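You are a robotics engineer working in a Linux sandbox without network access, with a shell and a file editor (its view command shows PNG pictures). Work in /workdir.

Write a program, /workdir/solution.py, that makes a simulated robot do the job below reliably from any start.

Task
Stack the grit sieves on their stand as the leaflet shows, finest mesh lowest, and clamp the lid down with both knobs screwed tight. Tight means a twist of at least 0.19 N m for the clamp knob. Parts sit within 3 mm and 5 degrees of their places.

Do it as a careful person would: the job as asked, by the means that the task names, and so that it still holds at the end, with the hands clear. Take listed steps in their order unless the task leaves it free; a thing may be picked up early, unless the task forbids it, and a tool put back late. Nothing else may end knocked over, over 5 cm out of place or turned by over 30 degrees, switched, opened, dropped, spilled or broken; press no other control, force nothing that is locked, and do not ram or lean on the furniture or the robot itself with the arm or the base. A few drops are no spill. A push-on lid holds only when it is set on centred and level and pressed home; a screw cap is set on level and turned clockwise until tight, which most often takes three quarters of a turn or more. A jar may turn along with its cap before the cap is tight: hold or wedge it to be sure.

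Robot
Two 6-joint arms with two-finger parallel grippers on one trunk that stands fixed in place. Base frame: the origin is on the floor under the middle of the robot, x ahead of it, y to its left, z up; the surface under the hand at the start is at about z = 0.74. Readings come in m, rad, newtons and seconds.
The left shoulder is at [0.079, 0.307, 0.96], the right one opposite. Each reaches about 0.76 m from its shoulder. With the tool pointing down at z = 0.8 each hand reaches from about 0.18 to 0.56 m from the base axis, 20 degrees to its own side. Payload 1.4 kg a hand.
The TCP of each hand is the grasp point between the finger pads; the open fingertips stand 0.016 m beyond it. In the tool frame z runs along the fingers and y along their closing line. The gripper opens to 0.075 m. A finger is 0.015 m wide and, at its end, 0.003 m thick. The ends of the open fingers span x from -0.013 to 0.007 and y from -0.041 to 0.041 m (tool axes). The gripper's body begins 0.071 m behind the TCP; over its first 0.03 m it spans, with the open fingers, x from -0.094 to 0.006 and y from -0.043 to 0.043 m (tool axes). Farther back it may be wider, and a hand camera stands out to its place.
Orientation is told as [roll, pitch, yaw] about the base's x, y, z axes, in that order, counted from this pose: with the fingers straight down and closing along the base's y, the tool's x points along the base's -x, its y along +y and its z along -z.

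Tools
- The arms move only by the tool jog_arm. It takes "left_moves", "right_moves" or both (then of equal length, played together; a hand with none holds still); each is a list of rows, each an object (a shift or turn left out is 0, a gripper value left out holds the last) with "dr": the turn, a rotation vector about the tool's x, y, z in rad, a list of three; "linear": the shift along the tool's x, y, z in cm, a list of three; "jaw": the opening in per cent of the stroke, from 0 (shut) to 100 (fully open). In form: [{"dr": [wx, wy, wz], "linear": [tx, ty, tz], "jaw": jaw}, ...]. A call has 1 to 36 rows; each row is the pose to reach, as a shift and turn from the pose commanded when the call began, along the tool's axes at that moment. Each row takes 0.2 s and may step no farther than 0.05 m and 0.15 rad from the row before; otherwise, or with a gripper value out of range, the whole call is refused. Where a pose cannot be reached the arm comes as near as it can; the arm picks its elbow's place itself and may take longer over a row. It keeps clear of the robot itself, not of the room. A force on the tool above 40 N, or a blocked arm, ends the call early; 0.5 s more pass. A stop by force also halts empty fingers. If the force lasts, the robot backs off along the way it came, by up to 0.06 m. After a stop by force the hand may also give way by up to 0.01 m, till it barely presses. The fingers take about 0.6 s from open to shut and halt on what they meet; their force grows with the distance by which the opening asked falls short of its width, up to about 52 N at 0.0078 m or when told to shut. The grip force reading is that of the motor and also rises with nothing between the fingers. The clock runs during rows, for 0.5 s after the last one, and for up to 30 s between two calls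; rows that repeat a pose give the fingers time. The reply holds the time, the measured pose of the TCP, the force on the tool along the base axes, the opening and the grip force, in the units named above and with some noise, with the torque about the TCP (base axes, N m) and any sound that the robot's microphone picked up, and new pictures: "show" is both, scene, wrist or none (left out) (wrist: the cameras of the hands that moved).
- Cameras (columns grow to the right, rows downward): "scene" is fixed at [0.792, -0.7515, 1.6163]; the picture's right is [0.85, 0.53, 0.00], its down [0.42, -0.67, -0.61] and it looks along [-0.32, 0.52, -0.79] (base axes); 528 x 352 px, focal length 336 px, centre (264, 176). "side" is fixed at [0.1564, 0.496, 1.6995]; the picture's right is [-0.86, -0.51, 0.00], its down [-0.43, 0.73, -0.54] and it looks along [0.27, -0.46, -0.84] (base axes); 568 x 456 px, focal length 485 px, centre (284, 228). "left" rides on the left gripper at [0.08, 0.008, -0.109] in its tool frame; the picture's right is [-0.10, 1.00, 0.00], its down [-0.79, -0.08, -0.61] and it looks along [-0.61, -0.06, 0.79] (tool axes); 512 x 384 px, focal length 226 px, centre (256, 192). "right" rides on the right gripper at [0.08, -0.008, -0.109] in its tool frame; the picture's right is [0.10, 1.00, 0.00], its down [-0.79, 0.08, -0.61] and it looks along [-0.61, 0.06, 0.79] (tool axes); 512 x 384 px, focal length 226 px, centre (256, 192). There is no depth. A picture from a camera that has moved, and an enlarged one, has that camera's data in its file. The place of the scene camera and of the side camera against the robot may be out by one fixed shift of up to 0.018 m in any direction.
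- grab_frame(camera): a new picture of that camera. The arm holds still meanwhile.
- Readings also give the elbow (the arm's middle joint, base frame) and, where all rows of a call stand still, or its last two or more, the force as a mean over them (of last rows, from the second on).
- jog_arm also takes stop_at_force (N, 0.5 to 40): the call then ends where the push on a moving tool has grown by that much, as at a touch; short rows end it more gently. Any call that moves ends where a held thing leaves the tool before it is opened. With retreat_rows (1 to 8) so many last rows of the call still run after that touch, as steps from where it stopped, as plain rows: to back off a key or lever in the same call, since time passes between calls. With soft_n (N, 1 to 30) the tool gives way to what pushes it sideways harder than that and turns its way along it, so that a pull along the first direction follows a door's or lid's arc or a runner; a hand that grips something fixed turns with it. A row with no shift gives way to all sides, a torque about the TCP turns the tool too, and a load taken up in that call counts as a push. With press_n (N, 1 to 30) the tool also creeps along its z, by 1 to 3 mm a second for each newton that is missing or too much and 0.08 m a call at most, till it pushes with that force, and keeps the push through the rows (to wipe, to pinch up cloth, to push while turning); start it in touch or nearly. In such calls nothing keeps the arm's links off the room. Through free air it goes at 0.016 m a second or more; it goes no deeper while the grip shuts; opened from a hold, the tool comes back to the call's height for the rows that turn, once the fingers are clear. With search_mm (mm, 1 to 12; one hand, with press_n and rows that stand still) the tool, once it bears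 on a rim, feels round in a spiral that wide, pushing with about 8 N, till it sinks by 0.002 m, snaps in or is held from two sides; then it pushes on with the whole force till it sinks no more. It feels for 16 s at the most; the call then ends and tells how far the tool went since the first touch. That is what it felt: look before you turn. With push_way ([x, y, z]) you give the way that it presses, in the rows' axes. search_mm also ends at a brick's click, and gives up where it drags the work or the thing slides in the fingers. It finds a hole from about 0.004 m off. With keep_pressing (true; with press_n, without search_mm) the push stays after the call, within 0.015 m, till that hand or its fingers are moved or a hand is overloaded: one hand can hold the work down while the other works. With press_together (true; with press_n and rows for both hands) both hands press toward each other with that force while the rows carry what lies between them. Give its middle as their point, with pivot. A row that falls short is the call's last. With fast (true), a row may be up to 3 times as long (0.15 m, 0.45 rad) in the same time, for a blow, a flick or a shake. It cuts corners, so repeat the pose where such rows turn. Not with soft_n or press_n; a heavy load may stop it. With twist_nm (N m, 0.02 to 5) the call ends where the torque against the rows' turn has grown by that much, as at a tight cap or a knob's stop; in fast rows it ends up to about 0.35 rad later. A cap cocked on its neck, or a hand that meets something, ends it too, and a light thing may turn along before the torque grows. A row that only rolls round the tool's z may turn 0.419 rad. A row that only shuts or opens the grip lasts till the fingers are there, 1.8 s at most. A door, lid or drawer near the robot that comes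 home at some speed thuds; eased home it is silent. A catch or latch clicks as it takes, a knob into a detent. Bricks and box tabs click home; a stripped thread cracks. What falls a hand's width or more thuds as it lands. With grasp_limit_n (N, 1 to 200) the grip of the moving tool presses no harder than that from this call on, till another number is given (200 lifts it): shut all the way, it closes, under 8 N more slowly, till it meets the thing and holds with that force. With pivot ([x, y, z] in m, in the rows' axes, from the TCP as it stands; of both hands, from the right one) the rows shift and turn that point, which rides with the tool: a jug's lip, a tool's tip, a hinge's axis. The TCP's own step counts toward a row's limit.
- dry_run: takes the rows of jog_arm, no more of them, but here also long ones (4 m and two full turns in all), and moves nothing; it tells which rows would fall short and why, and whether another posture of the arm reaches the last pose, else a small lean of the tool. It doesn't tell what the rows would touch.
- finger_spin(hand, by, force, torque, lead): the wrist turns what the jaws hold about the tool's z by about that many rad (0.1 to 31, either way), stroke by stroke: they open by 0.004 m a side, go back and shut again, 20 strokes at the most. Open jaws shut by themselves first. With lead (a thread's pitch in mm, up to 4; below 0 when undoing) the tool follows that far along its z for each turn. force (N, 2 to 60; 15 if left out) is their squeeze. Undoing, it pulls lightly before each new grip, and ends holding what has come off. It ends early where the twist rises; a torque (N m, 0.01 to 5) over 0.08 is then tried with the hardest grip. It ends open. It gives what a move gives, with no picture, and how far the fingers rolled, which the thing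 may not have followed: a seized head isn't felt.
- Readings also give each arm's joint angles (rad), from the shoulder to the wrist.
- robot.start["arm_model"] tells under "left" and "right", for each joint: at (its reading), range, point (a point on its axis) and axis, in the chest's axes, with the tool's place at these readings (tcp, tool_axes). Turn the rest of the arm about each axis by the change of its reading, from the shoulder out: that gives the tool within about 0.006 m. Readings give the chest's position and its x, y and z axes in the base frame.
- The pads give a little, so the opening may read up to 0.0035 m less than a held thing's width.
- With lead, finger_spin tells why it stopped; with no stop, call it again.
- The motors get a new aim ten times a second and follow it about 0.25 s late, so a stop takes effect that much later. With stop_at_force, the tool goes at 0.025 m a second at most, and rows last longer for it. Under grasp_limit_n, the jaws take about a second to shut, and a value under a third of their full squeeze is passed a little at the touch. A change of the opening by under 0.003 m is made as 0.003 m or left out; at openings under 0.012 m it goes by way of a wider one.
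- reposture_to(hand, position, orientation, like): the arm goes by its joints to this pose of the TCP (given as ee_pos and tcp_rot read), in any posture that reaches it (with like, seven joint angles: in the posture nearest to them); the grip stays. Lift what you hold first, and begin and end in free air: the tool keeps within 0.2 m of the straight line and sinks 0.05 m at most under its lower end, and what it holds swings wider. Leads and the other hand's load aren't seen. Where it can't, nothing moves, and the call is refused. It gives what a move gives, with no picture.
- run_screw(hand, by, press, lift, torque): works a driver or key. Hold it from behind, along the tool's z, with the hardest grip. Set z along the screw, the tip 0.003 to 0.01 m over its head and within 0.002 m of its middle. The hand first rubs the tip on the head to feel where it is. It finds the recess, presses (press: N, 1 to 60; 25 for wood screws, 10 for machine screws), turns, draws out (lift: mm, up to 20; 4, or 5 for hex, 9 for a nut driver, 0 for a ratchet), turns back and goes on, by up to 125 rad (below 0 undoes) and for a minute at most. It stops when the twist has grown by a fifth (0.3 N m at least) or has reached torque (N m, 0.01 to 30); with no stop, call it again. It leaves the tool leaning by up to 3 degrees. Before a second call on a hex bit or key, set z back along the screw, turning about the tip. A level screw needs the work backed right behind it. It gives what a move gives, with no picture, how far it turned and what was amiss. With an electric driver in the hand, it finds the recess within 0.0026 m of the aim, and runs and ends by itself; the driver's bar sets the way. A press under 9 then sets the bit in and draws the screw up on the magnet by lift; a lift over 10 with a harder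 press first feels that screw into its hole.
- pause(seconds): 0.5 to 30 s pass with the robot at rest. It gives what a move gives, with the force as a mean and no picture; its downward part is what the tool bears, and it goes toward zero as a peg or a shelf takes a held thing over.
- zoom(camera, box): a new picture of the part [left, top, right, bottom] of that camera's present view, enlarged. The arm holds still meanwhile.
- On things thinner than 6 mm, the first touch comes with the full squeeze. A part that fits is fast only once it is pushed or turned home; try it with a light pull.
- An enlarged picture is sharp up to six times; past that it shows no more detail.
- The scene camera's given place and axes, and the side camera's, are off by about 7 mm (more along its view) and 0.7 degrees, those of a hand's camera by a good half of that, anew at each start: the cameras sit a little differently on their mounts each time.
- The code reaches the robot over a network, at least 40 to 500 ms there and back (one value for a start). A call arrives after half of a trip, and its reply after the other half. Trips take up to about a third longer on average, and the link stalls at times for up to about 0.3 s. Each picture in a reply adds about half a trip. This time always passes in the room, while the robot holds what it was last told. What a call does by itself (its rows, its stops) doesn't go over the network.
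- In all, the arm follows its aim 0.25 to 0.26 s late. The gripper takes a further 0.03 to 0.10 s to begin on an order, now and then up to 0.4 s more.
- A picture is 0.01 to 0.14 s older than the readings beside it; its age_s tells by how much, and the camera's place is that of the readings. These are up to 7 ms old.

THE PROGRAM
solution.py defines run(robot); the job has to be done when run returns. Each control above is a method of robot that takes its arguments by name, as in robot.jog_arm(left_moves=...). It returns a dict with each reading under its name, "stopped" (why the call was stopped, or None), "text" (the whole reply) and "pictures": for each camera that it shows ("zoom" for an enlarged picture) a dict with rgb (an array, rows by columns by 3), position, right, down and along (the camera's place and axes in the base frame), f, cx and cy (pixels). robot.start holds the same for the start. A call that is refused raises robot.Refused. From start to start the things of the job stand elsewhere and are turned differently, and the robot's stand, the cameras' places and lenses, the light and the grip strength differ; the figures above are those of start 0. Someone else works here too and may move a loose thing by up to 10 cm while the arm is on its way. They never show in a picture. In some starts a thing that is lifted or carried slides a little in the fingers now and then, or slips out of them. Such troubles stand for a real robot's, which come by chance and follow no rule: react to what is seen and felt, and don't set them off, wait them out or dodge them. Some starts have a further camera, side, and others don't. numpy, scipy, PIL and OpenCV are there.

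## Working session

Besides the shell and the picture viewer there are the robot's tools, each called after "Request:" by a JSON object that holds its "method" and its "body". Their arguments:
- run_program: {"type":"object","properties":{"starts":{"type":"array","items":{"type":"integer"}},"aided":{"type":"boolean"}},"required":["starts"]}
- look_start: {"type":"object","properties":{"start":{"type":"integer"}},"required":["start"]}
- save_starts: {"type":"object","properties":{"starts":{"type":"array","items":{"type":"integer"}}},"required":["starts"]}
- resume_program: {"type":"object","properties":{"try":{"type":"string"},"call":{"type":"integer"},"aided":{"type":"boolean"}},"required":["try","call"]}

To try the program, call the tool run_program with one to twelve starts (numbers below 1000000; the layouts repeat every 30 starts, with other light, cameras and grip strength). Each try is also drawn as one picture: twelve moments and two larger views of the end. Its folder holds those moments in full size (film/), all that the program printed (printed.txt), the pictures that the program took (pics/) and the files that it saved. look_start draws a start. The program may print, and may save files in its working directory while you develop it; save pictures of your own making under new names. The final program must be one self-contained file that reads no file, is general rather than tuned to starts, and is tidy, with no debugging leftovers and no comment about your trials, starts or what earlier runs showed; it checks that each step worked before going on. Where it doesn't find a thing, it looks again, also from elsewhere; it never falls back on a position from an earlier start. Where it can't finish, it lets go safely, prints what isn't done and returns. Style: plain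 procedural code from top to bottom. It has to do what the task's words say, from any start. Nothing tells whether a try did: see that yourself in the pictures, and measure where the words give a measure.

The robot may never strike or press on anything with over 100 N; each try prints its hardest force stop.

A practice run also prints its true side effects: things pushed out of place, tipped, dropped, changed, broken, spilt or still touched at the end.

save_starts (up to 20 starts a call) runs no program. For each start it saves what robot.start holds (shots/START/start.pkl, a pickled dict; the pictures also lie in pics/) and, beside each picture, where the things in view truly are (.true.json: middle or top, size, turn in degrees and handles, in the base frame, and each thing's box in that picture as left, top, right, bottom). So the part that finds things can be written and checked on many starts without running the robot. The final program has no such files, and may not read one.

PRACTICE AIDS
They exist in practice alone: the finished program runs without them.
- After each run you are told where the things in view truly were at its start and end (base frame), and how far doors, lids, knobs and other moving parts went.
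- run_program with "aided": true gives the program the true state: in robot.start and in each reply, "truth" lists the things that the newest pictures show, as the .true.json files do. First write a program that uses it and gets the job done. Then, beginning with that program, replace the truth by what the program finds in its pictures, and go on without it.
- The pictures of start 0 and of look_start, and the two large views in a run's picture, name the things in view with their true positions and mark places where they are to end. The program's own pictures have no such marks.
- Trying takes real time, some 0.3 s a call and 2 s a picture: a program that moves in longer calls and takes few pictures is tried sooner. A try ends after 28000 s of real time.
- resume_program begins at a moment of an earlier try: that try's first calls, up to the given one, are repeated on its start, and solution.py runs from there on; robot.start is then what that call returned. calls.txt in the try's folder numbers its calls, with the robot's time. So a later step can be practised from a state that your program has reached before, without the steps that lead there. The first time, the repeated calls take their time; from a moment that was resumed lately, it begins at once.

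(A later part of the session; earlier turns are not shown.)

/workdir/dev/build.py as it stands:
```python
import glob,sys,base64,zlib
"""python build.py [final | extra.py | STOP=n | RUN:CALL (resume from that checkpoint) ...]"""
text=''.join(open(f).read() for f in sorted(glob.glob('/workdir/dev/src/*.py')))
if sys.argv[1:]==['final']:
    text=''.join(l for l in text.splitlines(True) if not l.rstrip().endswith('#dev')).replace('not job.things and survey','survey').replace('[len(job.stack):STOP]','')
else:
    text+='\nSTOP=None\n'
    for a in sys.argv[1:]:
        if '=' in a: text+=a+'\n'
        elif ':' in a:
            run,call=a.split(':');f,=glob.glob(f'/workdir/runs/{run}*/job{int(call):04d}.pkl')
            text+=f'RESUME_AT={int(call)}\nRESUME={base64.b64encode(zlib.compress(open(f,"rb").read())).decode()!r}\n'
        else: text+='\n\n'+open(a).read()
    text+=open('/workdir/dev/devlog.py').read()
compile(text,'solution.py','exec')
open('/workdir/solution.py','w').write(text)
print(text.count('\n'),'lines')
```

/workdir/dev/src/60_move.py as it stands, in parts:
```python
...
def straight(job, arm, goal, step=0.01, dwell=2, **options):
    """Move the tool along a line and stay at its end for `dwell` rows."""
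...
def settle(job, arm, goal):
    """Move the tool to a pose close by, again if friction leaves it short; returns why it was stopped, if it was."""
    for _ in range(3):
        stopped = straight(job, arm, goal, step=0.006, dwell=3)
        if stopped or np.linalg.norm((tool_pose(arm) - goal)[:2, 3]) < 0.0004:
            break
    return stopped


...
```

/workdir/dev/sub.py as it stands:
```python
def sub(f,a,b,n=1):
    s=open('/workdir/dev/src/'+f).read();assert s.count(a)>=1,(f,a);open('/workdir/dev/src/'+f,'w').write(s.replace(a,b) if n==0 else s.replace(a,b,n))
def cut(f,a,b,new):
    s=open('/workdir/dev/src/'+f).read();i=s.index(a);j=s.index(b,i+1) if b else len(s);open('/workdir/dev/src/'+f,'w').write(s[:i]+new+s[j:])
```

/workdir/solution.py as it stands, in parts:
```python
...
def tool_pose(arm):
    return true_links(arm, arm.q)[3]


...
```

```bash
cd /workdir/dev; cat src/50_plan.py src/70_survey.py
```

```text
# ---------------------------------------------------------------- keeping clear of things

FINGER_BALLS = np.array([(x, 0.8 * r, z, r) for z, r, xs in (
    (0.012, 0.004, (-0.007, 0.001)), (0.002, 0.005, (-0.014, -0.007, 0.0)), (-0.011, 0.006, (-0.023, -0.012, -0.001)),
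    (-0.027, 0.009, (-0.034, -0.019, -0.004)), (-0.046, 0.013, (-0.048, -0.028, -0.008))) for x in xs])
HAND_BALLS = np.array([(x, y, -0.07, 0.018) for x in (-0.08, -0.056, -0.032, -0.008) for y in (-0.03, 0, 0.03)]
                      + [(-0.044, 0, z, 0.034) for z in (-0.1, -0.125, -0.15, -0.172)] + [(-0.078, 0, -0.095, 0.022)]
                      + [(x, 0, -0.113, 0.011) for x in (0, 0.02, 0.04, 0.06)] + [(0.082, 0, -0.111, 0.022)])
LINK_BALLS = (np.array([(0, 0, z, 0.05) for z in (0.18, 0.26)]),
              np.array([(-0.06, 0, z, 0.042) for z in (0.03, 0.08, 0.125, 0.165, 0.205, 0.245)]),
              np.array([(-0.06, 0, 0.074, 0.038), (-0.05, 0, 0.035, 0.038)]))
POLAR_SCALE = np.array([0.4, 1, 1, 0.15, 0.15, 0.15])


def block(x, y, top, radius, half=(0, 0), yaw=0.0, bottom=0.0):
    """An upright obstacle with a rounded-rectangle footprint."""
    return x, y, yaw, half[0], half[1], radius, (top + bottom) / 2, (top - bottom) / 2


def blocks_of(name, T):
    (x, y, z), yaw, shape = T[:3, 3], yaw_of(T), shape_of(name)
    if name == 'stand':
        return [block(x, y, z + BASE, 0, (0.1, 0.06), yaw), block(x, y, z + 0.023, 0.048)] + [
            block(*carry(T, np.array([s, 0, top])), radius) for s in (-POST, POST)
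            for top, radius in ((SHOULDER, 0.0075), (STUD_TOP, 0.004))]
    if name == 'leaflet':
        return [block(x, y, z + shape.height * k / 6, 0.008, (0.016 * (7 - k), 0.21), yaw) for k in range(1, 7)]
    if name == 'bar':
        return [block(x, y, z + shape.height, 0, (0.095, 0.012), yaw, z)]
    return [block(x, y, z + shape.height, shape.radius, bottom=z)]


def blocks_around(job, thing):
    return [b for other in job.things if other is not thing and not other.lost for b in blocks_of(other.name, other.T)]


def is_under(b, T):
    """Whether the block is what a part at T stands on or in."""
    return b[6] - b[7] < T[2, 3] - 0.001 and gap(np.array([[*T[:2, 3], b[6]]]), 0, [b]) == 0


def fixed_blocks(job, arm):
    """The robot's plate, the arm's own foot, the other arm where it rests, and what lies beside the work area."""
    return [block(0.03, 0, 0.9, 0.008, (0.12, 0.44), bottom=0.83), block(0.06, -0.3 * arm.side, 0.99, 0.05),
            block(0.11, 0.35 * arm.side, 1.3, 0.08, (0.07, 0), arm.side * np.pi / 4, 0.9)] + job.sides


def hull_points(name):
    shape = shape_of(name)
    if name == 'bar':
        return np.array([(x, y, z) for x in np.linspace(-0.095, 0.095, 11) for y in (-0.012, 0.012) for z in (0, 0.012)])
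    return np.vstack([circle(shape.radius, 0, 16), circle(shape.radius / 2, 0, 6), circle(shape.radius, shape.height, 16)])


def body(arm, q, opening, load=np.zeros((0, 3))):
    """Centres and radii of balls that cover the fingers, the load, the hand and the arm, in that order."""
    finger = FINGER_BALLS + [0, opening / 2, 0, 0]
    tool = np.vstack([finger, finger * [1, -1, 1, 1], np.c_[load, np.full(len(load), 0.001)], HAND_BALLS])
    frames = true_links(arm, q)
    sets = list(zip(frames[3:] + frames[:3], (tool,) + LINK_BALLS))
    centres = [balls[:, :3] @ np.swapaxes(T[..., :3, :3], -1, -2) + T[..., None, :3, 3] for T, balls in sets]
    return np.concatenate(centres, -2), np.concatenate([balls[:, 3] for _, balls in sets])


def gap(centres, radii, blocks):
    """The least distance between a set of balls and the blocks."""
    x, y, z = np.ascontiguousarray(np.moveaxis(centres, -1, 0), np.float32)
    least = np.ones_like(x)
    for bx, by, yaw, hx, hy, radius, bz, hz in np.array(blocks, np.float32):
        u, v = x - bx, y - by
        if hx or hy:
            c, s = np.cos(yaw), np.sin(yaw)
            u, v = np.maximum(abs(c * u + s * v) - hx, 0), np.maximum(abs(c * v - s * u) - hy, 0)
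        side, up = np.maximum(np.sqrt(u * u + v * v) - radius, 0), np.maximum(abs(z - bz) - hz, 0)
        least = np.minimum(least, side * side + up * up)
    return (np.sqrt(least) - radii).min(-1)


def polar(arm, T):
    """A tool pose as bearing, radius and height from the arm's foot, heading against the bearing, roll and pitch."""
    x, y, z = T[:3, 3] - mount(arm.side)[:3, 3]
    bearing = np.arctan2(y, x)
    heading, roll, pitch = Rotation.from_matrix(rot(2, -bearing) @ T[:3, :3] @ DOWN).as_euler('ZXY')
    return np.array([bearing, np.hypot(x, y), z, heading, roll, -pitch])


def from_polar(arm, u):
    bearing, radius, z, heading, roll, pitch = np.moveaxis(u, -1, 0)
    return pose(rot(2, bearing + heading) @ rot(0, roll) @ rot(1, -pitch) @ DOWN,
                mount(arm.side)[:3, 3] + np.stack([radius * np.cos(bearing), radius * np.sin(bearing), z], -1))


def between(a, b):
    count = int(np.linalg.norm((b - a) * POLAR_SCALE) / 0.006) + 2
    return a + np.outer(np.arange(1, count + 1) / count, b - a)


def route(start, goal, room, wanted, keep_level):
    """Polar waypoints from start to goal with `room` of `wanted` or more, less near a tight end; None if none is found."""
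    ends = np.minimum(room(np.array([start, goal])), wanted) - 0.002

    def free_share(a, b):
        u = between(a, b)
        need = [end + 0.15 * np.maximum(np.linalg.norm((u - tip) * POLAR_SCALE, axis=1) - 0.02, 0)
                for end, tip in zip(ends, (start, goal))]
        bad = np.flatnonzero(room(u) < np.minimum(np.minimum(*need), wanted))
        return bad[0] / len(u) if len(bad) else 1.0

    def grow(tree, target):
        near = int(np.argmin(np.linalg.norm((np.array([u for u, _ in tree]) - target) * POLAR_SCALE, axis=1)))
        share = free_share(tree[near][0], target)
        if share > 0:
            tree.append((tree[near][0] + share * (target - tree[near][0]), near))
        return share

    def branch(tree):
        at, path = len(tree) - 1, []
        while at is not None:
            u, at = tree[at]
            path.append(u)
        return path

    if free_share(start, goal) == 1:
        return [start, goal]
    rng = np.random.default_rng(0)
    trees = [(start, None)], [(goal, None)]
    for turn in range(1500):
        mine, other = trees[turn % 2], trees[1 - turn % 2]
        seed = mine[rng.integers(len(mine))][0] if rng.random() < 0.6 else start + rng.random() * (goal - start)
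        spread = rng.choice([0.02, 0.05, 0.1]) / POLAR_SCALE * [1, 1, 1, 1, 0, 0 if keep_level and turn < 700 else 0.5]
        if grow(mine, seed + rng.normal(size=6) * spread) > 0 and grow(other, mine[-1][0]) == 1:
            path = branch(trees[0])[::-1] + branch(trees[1])[1:]
            for _ in range(80):
                i, j = np.sort(rng.integers(len(path) - 1, size=2))
                a, b = (path[k] + rng.random() * (path[k + 1] - path[k]) for k in (i, j))
                if i < j and free_share(a, b) == 1:
                    path = path[:i + 1] + [a, b] + path[j + 1:]
            return path
    return None


def free_way(job, arm, goal):
    """Tool poses, one for each row, that lead to the goal well above the loose parts and around all else; or None."""
    blocks = fixed_blocks(job, arm) + [block(0.5, 0, TABLE + 0.045, 2)] + [
        b for thing in job.things if thing is not arm.part and not thing.lost and (thing.seated or not on_table(thing.T))
        for b in blocks_of(thing.name, thing.T)]
    load = carry(inv(arm.hold), hull_points(arm.part.name)) if arm.part else np.zeros((0, 3))

    def room(u):
        q = motor_angles(arm, from_polar(arm, u))
        return np.minimum(gap(*body(arm, q, arm.width, load), blocks), 0.25 * joint_room(q))

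    for wanted in (0.025, 0.012):
        path = route(polar(arm, tool_pose(arm)), polar(arm, goal), room, wanted, arm.part is not None)
        if path:
            u = np.vstack([path[0]] + [between(a, b) for a, b in zip(path, path[1:])])
            steps = np.diff(u, axis=0)
            rows = np.maximum(np.linalg.norm(steps * POLAR_SCALE, axis=1) / np.clip(room(u[1:]), 0.008, 0.03),
                              abs(np.diff(motor_angles(arm, from_polar(arm, u)), axis=0)).max(1) / 0.15)
            rows = np.r_[0, np.cumsum(np.maximum(rows, np.hypot(abs(steps[:, 0] + steps[:, 3]), abs(steps[:, 4:]).sum(1)) / 0.12))]
            at = np.linspace(0, rows[-1], int(rows[-1]) + 2)[1:]
            return from_polar(arm, np.stack([np.interp(at, rows, column) for column in u.T], -1))
    return None


# ---------------------------------------------------------------- choosing a grip

def new_grip(tip, opening, width, sink, slack, offsets=((0, 0, 0),)):
    """How a part is held and seated.

    `tip` is the fingertips' height over its foot, `width` the opening when shut on it, `sink` how deep it goes into its
    seat, `slack` how well it has to be lined up for that, and `offsets` are the places to hold it.
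    """
    return Record(tip=tip, opening=opening, width=width, sink=sink, slack=slack, offsets=np.array(offsets))


PAD = np.array([-0.003, 0, 0.009])
HEADINGS, SKEWS = np.radians(np.arange(0, 360, 7.5)), range(-30, 31, 6)
WALL = (0, -0.0406, 0), (0, 0.0406, 0)
GRIPS = {'pan': new_grip(0.021, 0.022, 0.003, 0.007, 0.0008, WALL),
         'frame': new_grip(0.023, 0.022, 0.003, SPIGOT, 0.0007, WALL),
         'collar': new_grip(0.031, 0.022, 0.003, SPIGOT, 0.0007, WALL),
         'insert': new_grip(0.012, 0.03, 0.014, 0.028, 0.0005),
         'lid': new_grip(0.016, 0.04, 0.026, SPIGOT, 0.0007),
         'knob': new_grip(0.004, 0.04, 0.0256, 0.0055, 0.0004),
         'point': new_grip(0.003, 0.0, 0.0, 0.0, 0.0),
         'bar': new_grip(0.003, 0.048, 0.024, 0.025, 0.0004, [(x / 1000, 0, 0) for x in (-85, -60, -40, -20, 0, 20, 40)])}


def grip_of(name):
    return GRIPS[name.split()[-1]]


def holds_for(name):
    """The tool's pose in the part's frame for each way to grip it, save those that show the bar end-on to the camera."""
    pitch = np.radians([a for a in range(0, 86, 5) if name != 'bar' or not 50 < a < 65])[:, None]
    R = tool_rotation(0, pitch)
    pad = grip_of(name).offsets + UP * (grip_of(name).tip + 0.007 * np.cos(pitch) + 0.008 * np.sin(pitch))[..., None]
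    return pose(R, pad - R @ PAD).reshape(-1, 4, 4)


def rise_at(name, T):
    """How far above T the hand comes and goes."""
    return max(grip_of(name).sink + 0.015, 0.026, TABLE + 0.07 - T[2, 3])


def rate(job, arm, thing, T, holds, skews=(0,)):
    """How easily the arm holds the thing at T, for each hold and each heading, and the tool's poses.

    With `skews` the fingers may come down askew on the bar, which turns into line as they shut.
    """
    name = thing.name
    turns = HEADINGS if shape_of(name).round else np.array([0, np.pi])
    square = (T @ upright(0, 0, 0, turns))[:, None] @ holds[:, None, None]
    R = rot(2, np.radians(skews)) @ square[..., :3, :3]
    tools = pose(R, square[..., :3, 3] + (square[..., :3, :3] - R) @ PAD)
    q = motor_angles(arm, np.array([tools, shifted(tools, T[:3, 2] * rise_at(name, T))]))
    room = joint_room(q).min(0)
    ease, near = np.full(room.shape, -np.inf), room > 0.03
    if near.any():
        table = block(0.5, 0, TABLE, 2)
        others, hosts = fixed_blocks(job, arm), [table] + blocks_of(name, T)
        for b in blocks_around(job, thing):
            (hosts if is_under(b, T) else others).append(b)
        centres, radii = body(arm, q[:, near], grip_of(name).opening)
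        hand = 2 * len(FINGER_BALLS)
        clear = np.minimum(gap(centres, radii, others).min(0), gap(centres[0, :, hand:], radii[hand:], hosts))
        clear[gap(centres[0, :, :hand], radii[:hand], [table]) < -0.001] = 0
        if len(skews) > 1:
            turned_to = (tools @ inv(holds)[:, None, None])[near]
            swept = hull_points(name) @ np.swapaxes(turned_to[:, :3, :3], 1, 2) + turned_to[:, None, :3, 3]
            clear[(gap(swept, 0.002, others) < 0) & (np.broadcast_to(skews, near.shape)[near] != 0)] = 0
        ease[near] = np.where(clear > 0.003, np.minimum(np.minimum(room[near] / 0.25, clear / 0.02), 1), -np.inf)
    dislike = 0.2 * np.arccos(-holds[:, 2, 2]) + 3 * abs(holds[:, 0, 3] + 0.015) * (name == 'bar')
    askew = np.outer(np.where(holds[:, 0, 3] < -0.08, 0.06, 0.008), np.abs(skews))
    ease -= (dislike[:, None] + askew)[:, None] + 0.05 * abs(q[0, ..., 5])
    return ease.reshape(len(holds), -1), tools.reshape(len(holds), -1, 4, 4)


def rests(job, thing):
    """Free places where the thing can be put down for a new grip."""
    yaws = [0] if shape_of(thing.name).round else np.radians(np.arange(0, 180, 15))
    blocks = blocks_around(job, thing)
    places = [upright(x, y, TABLE, yaw) for x in np.arange(0.28, 0.57, 0.04) for y in np.arange(-0.4, 0.41, 0.05)
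              if cv2.pointPolygonTest(job.area, (float(x), float(y)), True) > -0.005 for yaw in yaws]
    places = [T for T in places if gap(carry(T, hull_points(thing.name)), 0, blocks) > 0.014]
    for lid in job.things:
        if lid.name == 'lid' and thing.name == 'bar':
            places += [upright(*lid.T[:2, 3], lid.T[2, 3] + SHAPES['lid'].height, yaw_of(job.stand.T) + yaw) for yaw in yaws[2:-1]]
    return places


def next_move(job, thing, goal, failed):
    """The arm, its hold, the tool's pose at the pick and the place to go to, which is the goal or a rest on the way; or None.

    Holds like those of the `failed` moves are the less liked.
    """
    holds = holds_for(thing.name)

    def best_headings(T, skews=(0,)):
        ease, tools = (np.concatenate(part) for part in zip(*[rate(job, arm, thing, T, holds, skews) for arm in job.arms]))
        return ease.max(1), tools[np.arange(len(ease)), ease.argmax(1)]

    here, tools = best_headings(thing.T, SKEWS if thing.name == 'bar' and on_table(thing.T) else (0,))
    for move in failed:
        unlike = np.linalg.norm((holds - move.hold)[:, :3] * [4, 0, 0, 30], axis=(1, 2))
        here -= 0.2 * np.concatenate([np.exp(-unlike ** 2) * (arm is move.arm) for arm in job.arms])
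    places = [goal]
    if np.minimum(here, best_headings(goal)[0]).max() < 0.25:
        places += rests(job, thing)
    ease = np.array([best_headings(T)[0] for T in places])
    onward, totals = np.where(np.arange(len(places)) == 0, 1.0, -np.inf), []
    for stops in range(3):
        eases = np.broadcast_arrays(here, ease, onward[:, None])
        totals.append(np.min(eases, 0) + 0.1 * np.sum(eases, 0) - 0.4 * stops)
        onward = np.minimum(ease, np.minimum(ease, onward[:, None]).max(0)).max(1)
    if np.max(totals) == -np.inf:
        return None
    _, place, way = np.unravel_index(np.argmax(totals), np.shape(totals))
    trace('plan', thing.name, job.arms[way // len(holds)].hand, 'stops', _, 'ease', here[way], ease[place, way], 'pitch', np.degrees(np.arccos(-holds[way % len(holds), 2, 2])), 'off', holds[way % len(holds), :2, 3], 'to', places[place][:3, 3])  #dev
    return Record(arm=job.arms[way // len(holds)], hold=holds[way % len(holds)], tool=tools[way], place=places[place])


def best_drag(job, bar):
    """The arm and the tool's first and last pose to draw one end of the bar round to where it can be gripped."""
    rest = Record(**{**vars(job), 'things': [thing for thing in job.things if thing is not bar]})
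    blocks = blocks_around(job, bar)
    point, holds, drags = Record(name='point'), holds_for('point'), [Record(merit=-np.inf)]
    for end, turn in product((-1, 1), np.radians([-40, -30, -20, -12, 12, 20, 30, 40])):
        after = nudged(bar.T, np.r_[0, 0, 0, turn * UP], carry(bar.T, np.array([-0.09 * end, 0, 0])))
        if gap(carry(after, hull_points('bar')), 0.008, blocks) > 0:
            gain = max(rate(job, arm, bar, after, holds_for('bar'), SKEWS)[0].max() for arm in job.arms)
            first, last = (upright(*carry(T, end * np.array([0.082, -np.sign(turn) * aside, 0]))[:2])
                           for T, aside in ((bar.T, 0.035), (after, 0.022)))
            for arm in job.arms:
                (ease, tools), (last_ease, last_tools) = rate(job, arm, point, first, holds), rate(rest, arm, point, last, holds)
                both = np.minimum(ease.max(1), last_ease.max(1))
                k = both.argmax()
                drags.append(Record(arm=arm, first=tools[k, ease[k].argmax()], last=last_tools[k, last_ease[k].argmax()],
                                    merit=min(both[k], 0.3) + max(gain, -1)))
                trace('drag', end, np.degrees(turn), arm.hand, both[k], gain, 5 * k, 7.5 * ease[k].argmax(), 7.5 * last_ease[k].argmax())  #dev
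    return max(drags, key=lambda way: way.merit)


# ---------------------------------------------------------------- surveying the table

ROUND_PARTS = ['pan', 'collar', 'lid', 'knob', 'knob'] + 4 * ['frame'] + [c + ' insert' for c in ('red', 'yellow', 'green', 'blue')]
LOOKOUTS = ((35, 0.36, 1.04, 18, 0), (15, 0.36, 1.04, 22, -45), (0, 0.45, 1.04, 32, 0), (-20, 0.36, 1.04, 22, 45),
            (-40, 0.36, 1.04, 20, 0), (-25, 0.2, 1.03, 6, 0), (20, 0.2, 1.03, 6, 0))
MORE_LOOKOUTS = ((55, 0.3, 1.04, 12, 0), (25, 0.44, 1.04, 30, 10), (0, 0.3, 1.04, 12, 0), (-25, 0.44, 1.04, 30, -10),
                 (-55, 0.28, 1.04, 12, 0), (-10, 0.3, 1.04, 8, -70), (0, 0.3, 1.04, 8, 70))
HALVES = (0, 0, 272, 204), (240, 0, 512, 204)
LEANS = [expm([tilt * np.cos(a), tilt * np.sin(a), 0]) for tilt, count in ((0, 1), (0.25, 6), (0.5, 10), (0.75, 12))
         for a in np.arange(count) * 2 * np.pi / count]
YAWS = rot(2, np.radians(np.arange(0, 180, 6)))


def find_eye(job, arm):
    """Measure where the camera sits on the tool from the open fingers in its picture; returns whether that worked."""
    view = make_view(shoot(job, arm, (156, 125, 356, 275)).picture, arm.lens.T)
    fit = locate(view, OPEN_FINGERS, inv(arm.lens.T), 0.003, 0.008, 0.006)
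    trace('eye', arm.hand, fit and fit.score, fit and 1000 * (inv(fit.T) - arm.lens.T)[:3, 3])  #dev
    if fit and fit.score > 0.55:
        arm.eye = inv(fit.T)
    return arm.eye is not arm.lens.T


def build_map(job, shots):
    """Find the things in the survey's pictures and calibrate the arms by them; returns the names that are missing."""
    job.sightings = []
    for shot in shots:
        for name, fit in shot.found:
            add_sighting(job, shot, name, fit)
    gather(job, ROUND_PARTS, 0.06)
    calibrate(job, (60, 30, 15, 8, 4))
    job.things = gather(job, ROUND_PARTS, 0.015)
    calibrate(job)
    for name in ('stand', 'bar', 'leaflet'):
        T = find_flat(map(view_of, shots), name)
        if T is not None:
            thing = new_spot(name, T)
            for shot in shots:
                fit = locate(view_of(shot), SHAPES[name], inv(camera_of(shot)) @ T, 0.004, 0.004, 0.025)
                if fit and fit.share > 0.35 and fit.score > 0.3:
                    add_sighting(job, shot, name, fit, thing)
            job.things += [thing] if job.sightings and job.sightings[-1].spot is thing else []
    calibrate(job)
    missing = ROUND_PARTS + ['stand', 'bar', 'leaflet']
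    for thing in job.things:
        if sum(s.score for s in job.sightings if s.spot is thing) > 0.5:
            missing.remove(thing.name)
    return missing


def survey(job):
    """Look over the table with both hands, again from other places if something is missing; returns what still is."""
    for arm in job.arms:
        go(job, arm, perch(arm, -np.degrees(arm.q[0]), 0.22, 1.03, 12), STROKE)
    shots = []
    for lookouts in (LOOKOUTS, MORE_LOOKOUTS):
        for arm in job.arms:
            for lookout in lookouts:
                if travel(job, arm, perch(arm, *lookout)) and (arm.eye is not arm.lens.T or find_eye(job, arm)):
                    for box in HALVES:
                        shots.append(shoot(job, arm, box))
                        shots[-1].found = find_round(view_of(shots[-1]), sorted(set(ROUND_PARTS)))
        missing = build_map(job, shots)
        if not missing:
            break
    names = [thing.name for thing in job.things]
    missing = [name for name in missing if name != 'leaflet' and names.count(name) < max(ROUND_PARTS.count(name), 1)]
    if not missing:
        job.stand = job.things[names.index('stand')]
        job.area = cv2.convexHull(np.float32([thing.T[:2, 3] for thing in job.things if thing.name != 'leaflet']))
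        job.sides = [block(0.6, y, TABLE + 0.14, 0, (0.4, 0.5)) for y in (job.area[..., 1].min() - 0.64, job.area[..., 1].max() + 0.64)]
    return missing


def scan(job, view):
    """Bring the map up to date with the loose parts that a wide view shows on the table."""
    camera = camera_of(view)
    unseen = [t for t in job.things if not t.seated and (t.lost or on_table(t.T))]
    names = sorted({thing.name for thing in unseen})
    found = find_round(view, [name for name in names if name != 'bar'])
    T = find_flat([view], 'bar') if 'bar' in names else None
    fit = T is not None and locate(view, SHAPES['bar'], inv(camera) @ T, 0.004, 0.004, 0.04)
    if fit and fit.score > 0.5 and fit.share > 0.6:
        found.append(('bar', fit))
    found = [(name, fit) for name, fit in found if np.linalg.norm(fit.T[:3, 3]) < view.f / 600]

    def distance(thing, T):
        return np.linalg.norm((T - thing.T)[:2, 3])

    def is_still_at(thing, T, doubt):
        return not thing.lost and distance(thing, T) < doubt and (thing.name != 'bar' or abs(np.sin(yaw_of(inv(thing.T) @ T))) < 0.05)

    def may_be_at(thing, T, doubt):
        footprint = carry(upright(*T[:2, 3], TABLE + 0.004, yaw_of(T)), 0.8 * hull_points(thing.name))
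        return ((thing.lost or distance(thing, T) < 0.12) and abs(T[2, 3] - TABLE) < 0.6 * doubt and tilt_of(T) < 0.1
                and all(other is thing or other.lost or distance(other, T) > min(2 * doubt, 0.04) for other in job.things)
                and gap(footprint, 0, blocks_around(job, thing)) > 0)

    for test in (is_still_at, may_be_at):
        for name, fit in found:
            T = camera @ fit.T
            owners = [t for t in unseen if t.name == name and test(t, T, 0.003 + 0.04 * np.linalg.norm(fit.T[:3, 3]))]
            if owners:
                thing = min(owners, key=lambda t: (not t.lost, distance(t, T)))
                unseen = [t for t in unseen if t is not thing]
                if test is may_be_at:
                    trace('MOVED', name, thing.T[:2, 3], T[:3, 3], 'score', fit.score)  #dev
                    move_spot(job, thing, upright(*T[:2, 3], TABLE, yaw_of(T)))
                add_sighting(job, view, name, Record(**{**vars(fit), 'T': inv(camera) @ facing(thing, T, thing.T[:3, 0])}), thing)
    calibrate(job)


def find_fallen(job, view, thing, places):
    """The fits of a part that may lie on other things or lean on them: near one of the places, or where its like shows."""
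    camera, shape, known = camera_of(view), shape_of(thing.name), covers_for(job, view, thing)
    twins = [t.T[:3, 3] for t in job.things if t.name == thing.name and not t.lost]

    def is_new(point):
        return point[2] > TABLE - 0.008 and all(np.hypot(*(point - twin)[:2]) > 0.035 or point[2] > twin[2] + 0.022 for twin in twins)

    places = places + [(camera @ fit.T)[:3, 3] for _, fit in find_round(view, [thing.name] if shape.round else [])]
    places = [near for near in places if is_new(near) and in_sight(view, carry(inv(camera), near[None]), [])[0]
              and np.linalg.norm(near - camera[:3, 3]) < view.f / 700]
    view = Record(**{**vars(view), 'field': view.field.copy()})
    for other, T in known:
        for u, v in pixels(view, seen_edges(view, other, T, known)[0]):
            cv2.circle(view.field, (round(u), round(v)), 4, 0, -1)
    fits = [locate(view, shape, inv(camera) @ pose(R, near), 0.03, 0.02, 0.15)
            for near in places for R in (LEANS if shape.round else YAWS)]
    return [Record(score=fit.score - 0.15 * (thing.name in ('knob', 'bar')), T=camera @ fit.T) for fit in fits
            if fit and fit.share > 0.6 and looks_like(view, thing.name, fit) and is_new((camera @ fit.T)[:3, 3])]


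def search(job, thing, arm, goal):
    """Look for a lost part: from where the arm is, then from the lookouts nearest to where it was last, or to its goal."""
    last = np.r_[thing.T[:2, 3], TABLE + 0.02]
    places, fallen = [last, goal[:3, 3]] if np.linalg.norm(goal[:2, 3] - last[:2]) < 0.06 else [last], []

    def remoteness(entry):
        camera = perch(*entry) @ entry[0].eye
        return np.linalg.norm(carry(inv(camera), last) - [0, -0.1, 0.33])

    lookouts = sorted([(other, *lookout) for other in job.arms for lookout in LOOKOUTS + MORE_LOOKOUTS], key=remoteness)
    for count, entry in enumerate([None] + lookouts):
        if entry and not travel(job, entry[0], perch(*entry), STROKE):
            continue
        for view in [view_of(shoot(job, entry[0], box)) for box in HALVES] if entry else [look(job, arm)]:
            scan(job, view)
            if thing.lost:
                fallen += find_fallen(job, view, thing, places if count < 8 else [])
        best = max(fallen, key=lambda fit: fit.score, default=None)
        if thing.lost and best and best.score > max(0.55 - 0.04 * count, 0.38):
            trace('FALLEN', thing.name, best.score, best.T[:3, 3], np.degrees(tilt_of(best.T)))  #dev
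            move_spot(job, thing, best.T)
        if not thing.lost:
            return True
    return False
```

```bash
cd /workdir/dev; python - <<'EOF'
from sub import *
sub('60_move.py','''    """Move the tool to a pose close by, again if friction leaves it short; returns why it was stopped, if it was."""
    for _ in range(3):
        stopped = straight(job, arm, goal, step=0.006, dwell=3)
        if stopped or np.linalg.norm((tool_pose(arm) - goal)[:2, 3]) < 0.0004:''','''    """Move the tool to a pose close by, again if friction leaves it off; returns why it was stopped, if it was."""
    for tries in range(4):
        stopped = straight(job, arm, goal, step=0.006, dwell=3)
        if stopped or np.linalg.norm((tool_pose(arm) - goal)[:2, 3]) < 0.0004 + 0.0002 * tries:''')
EOF
python build.py final && python lint.py; diff ../solution.py final_v2.py; cp ../solution.py final_v3.py; cp -r src src_bak10
```

```text
1714 lines
unused top set()
jog undefined {'refusal'}
run undefined {'error'}
longest [(132, 1135), (133, 479), (134, 477), (134, 1222), (134, 1249), (135, 1429), (135, 1599), (136, 1202)]
[]
1049,1050c1049,1050
<     """Move the tool to a pose close by, again if friction leaves it off; returns why it was stopped, if it was."""
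<     for tries in range(4):
---
>     """Move the tool to a pose close by, again if friction leaves it short; returns why it was stopped, if it was."""
>     for _ in range(3):
1052c1052
<         if stopped or np.linalg.norm((tool_pose(arm) - goal)[:2, 3]) < 0.0004 + 0.0002 * tries:
---
>         if stopped or np.linalg.norm((tool_pose(arm) - goal)[:2, 3]) < 0.0004:
```

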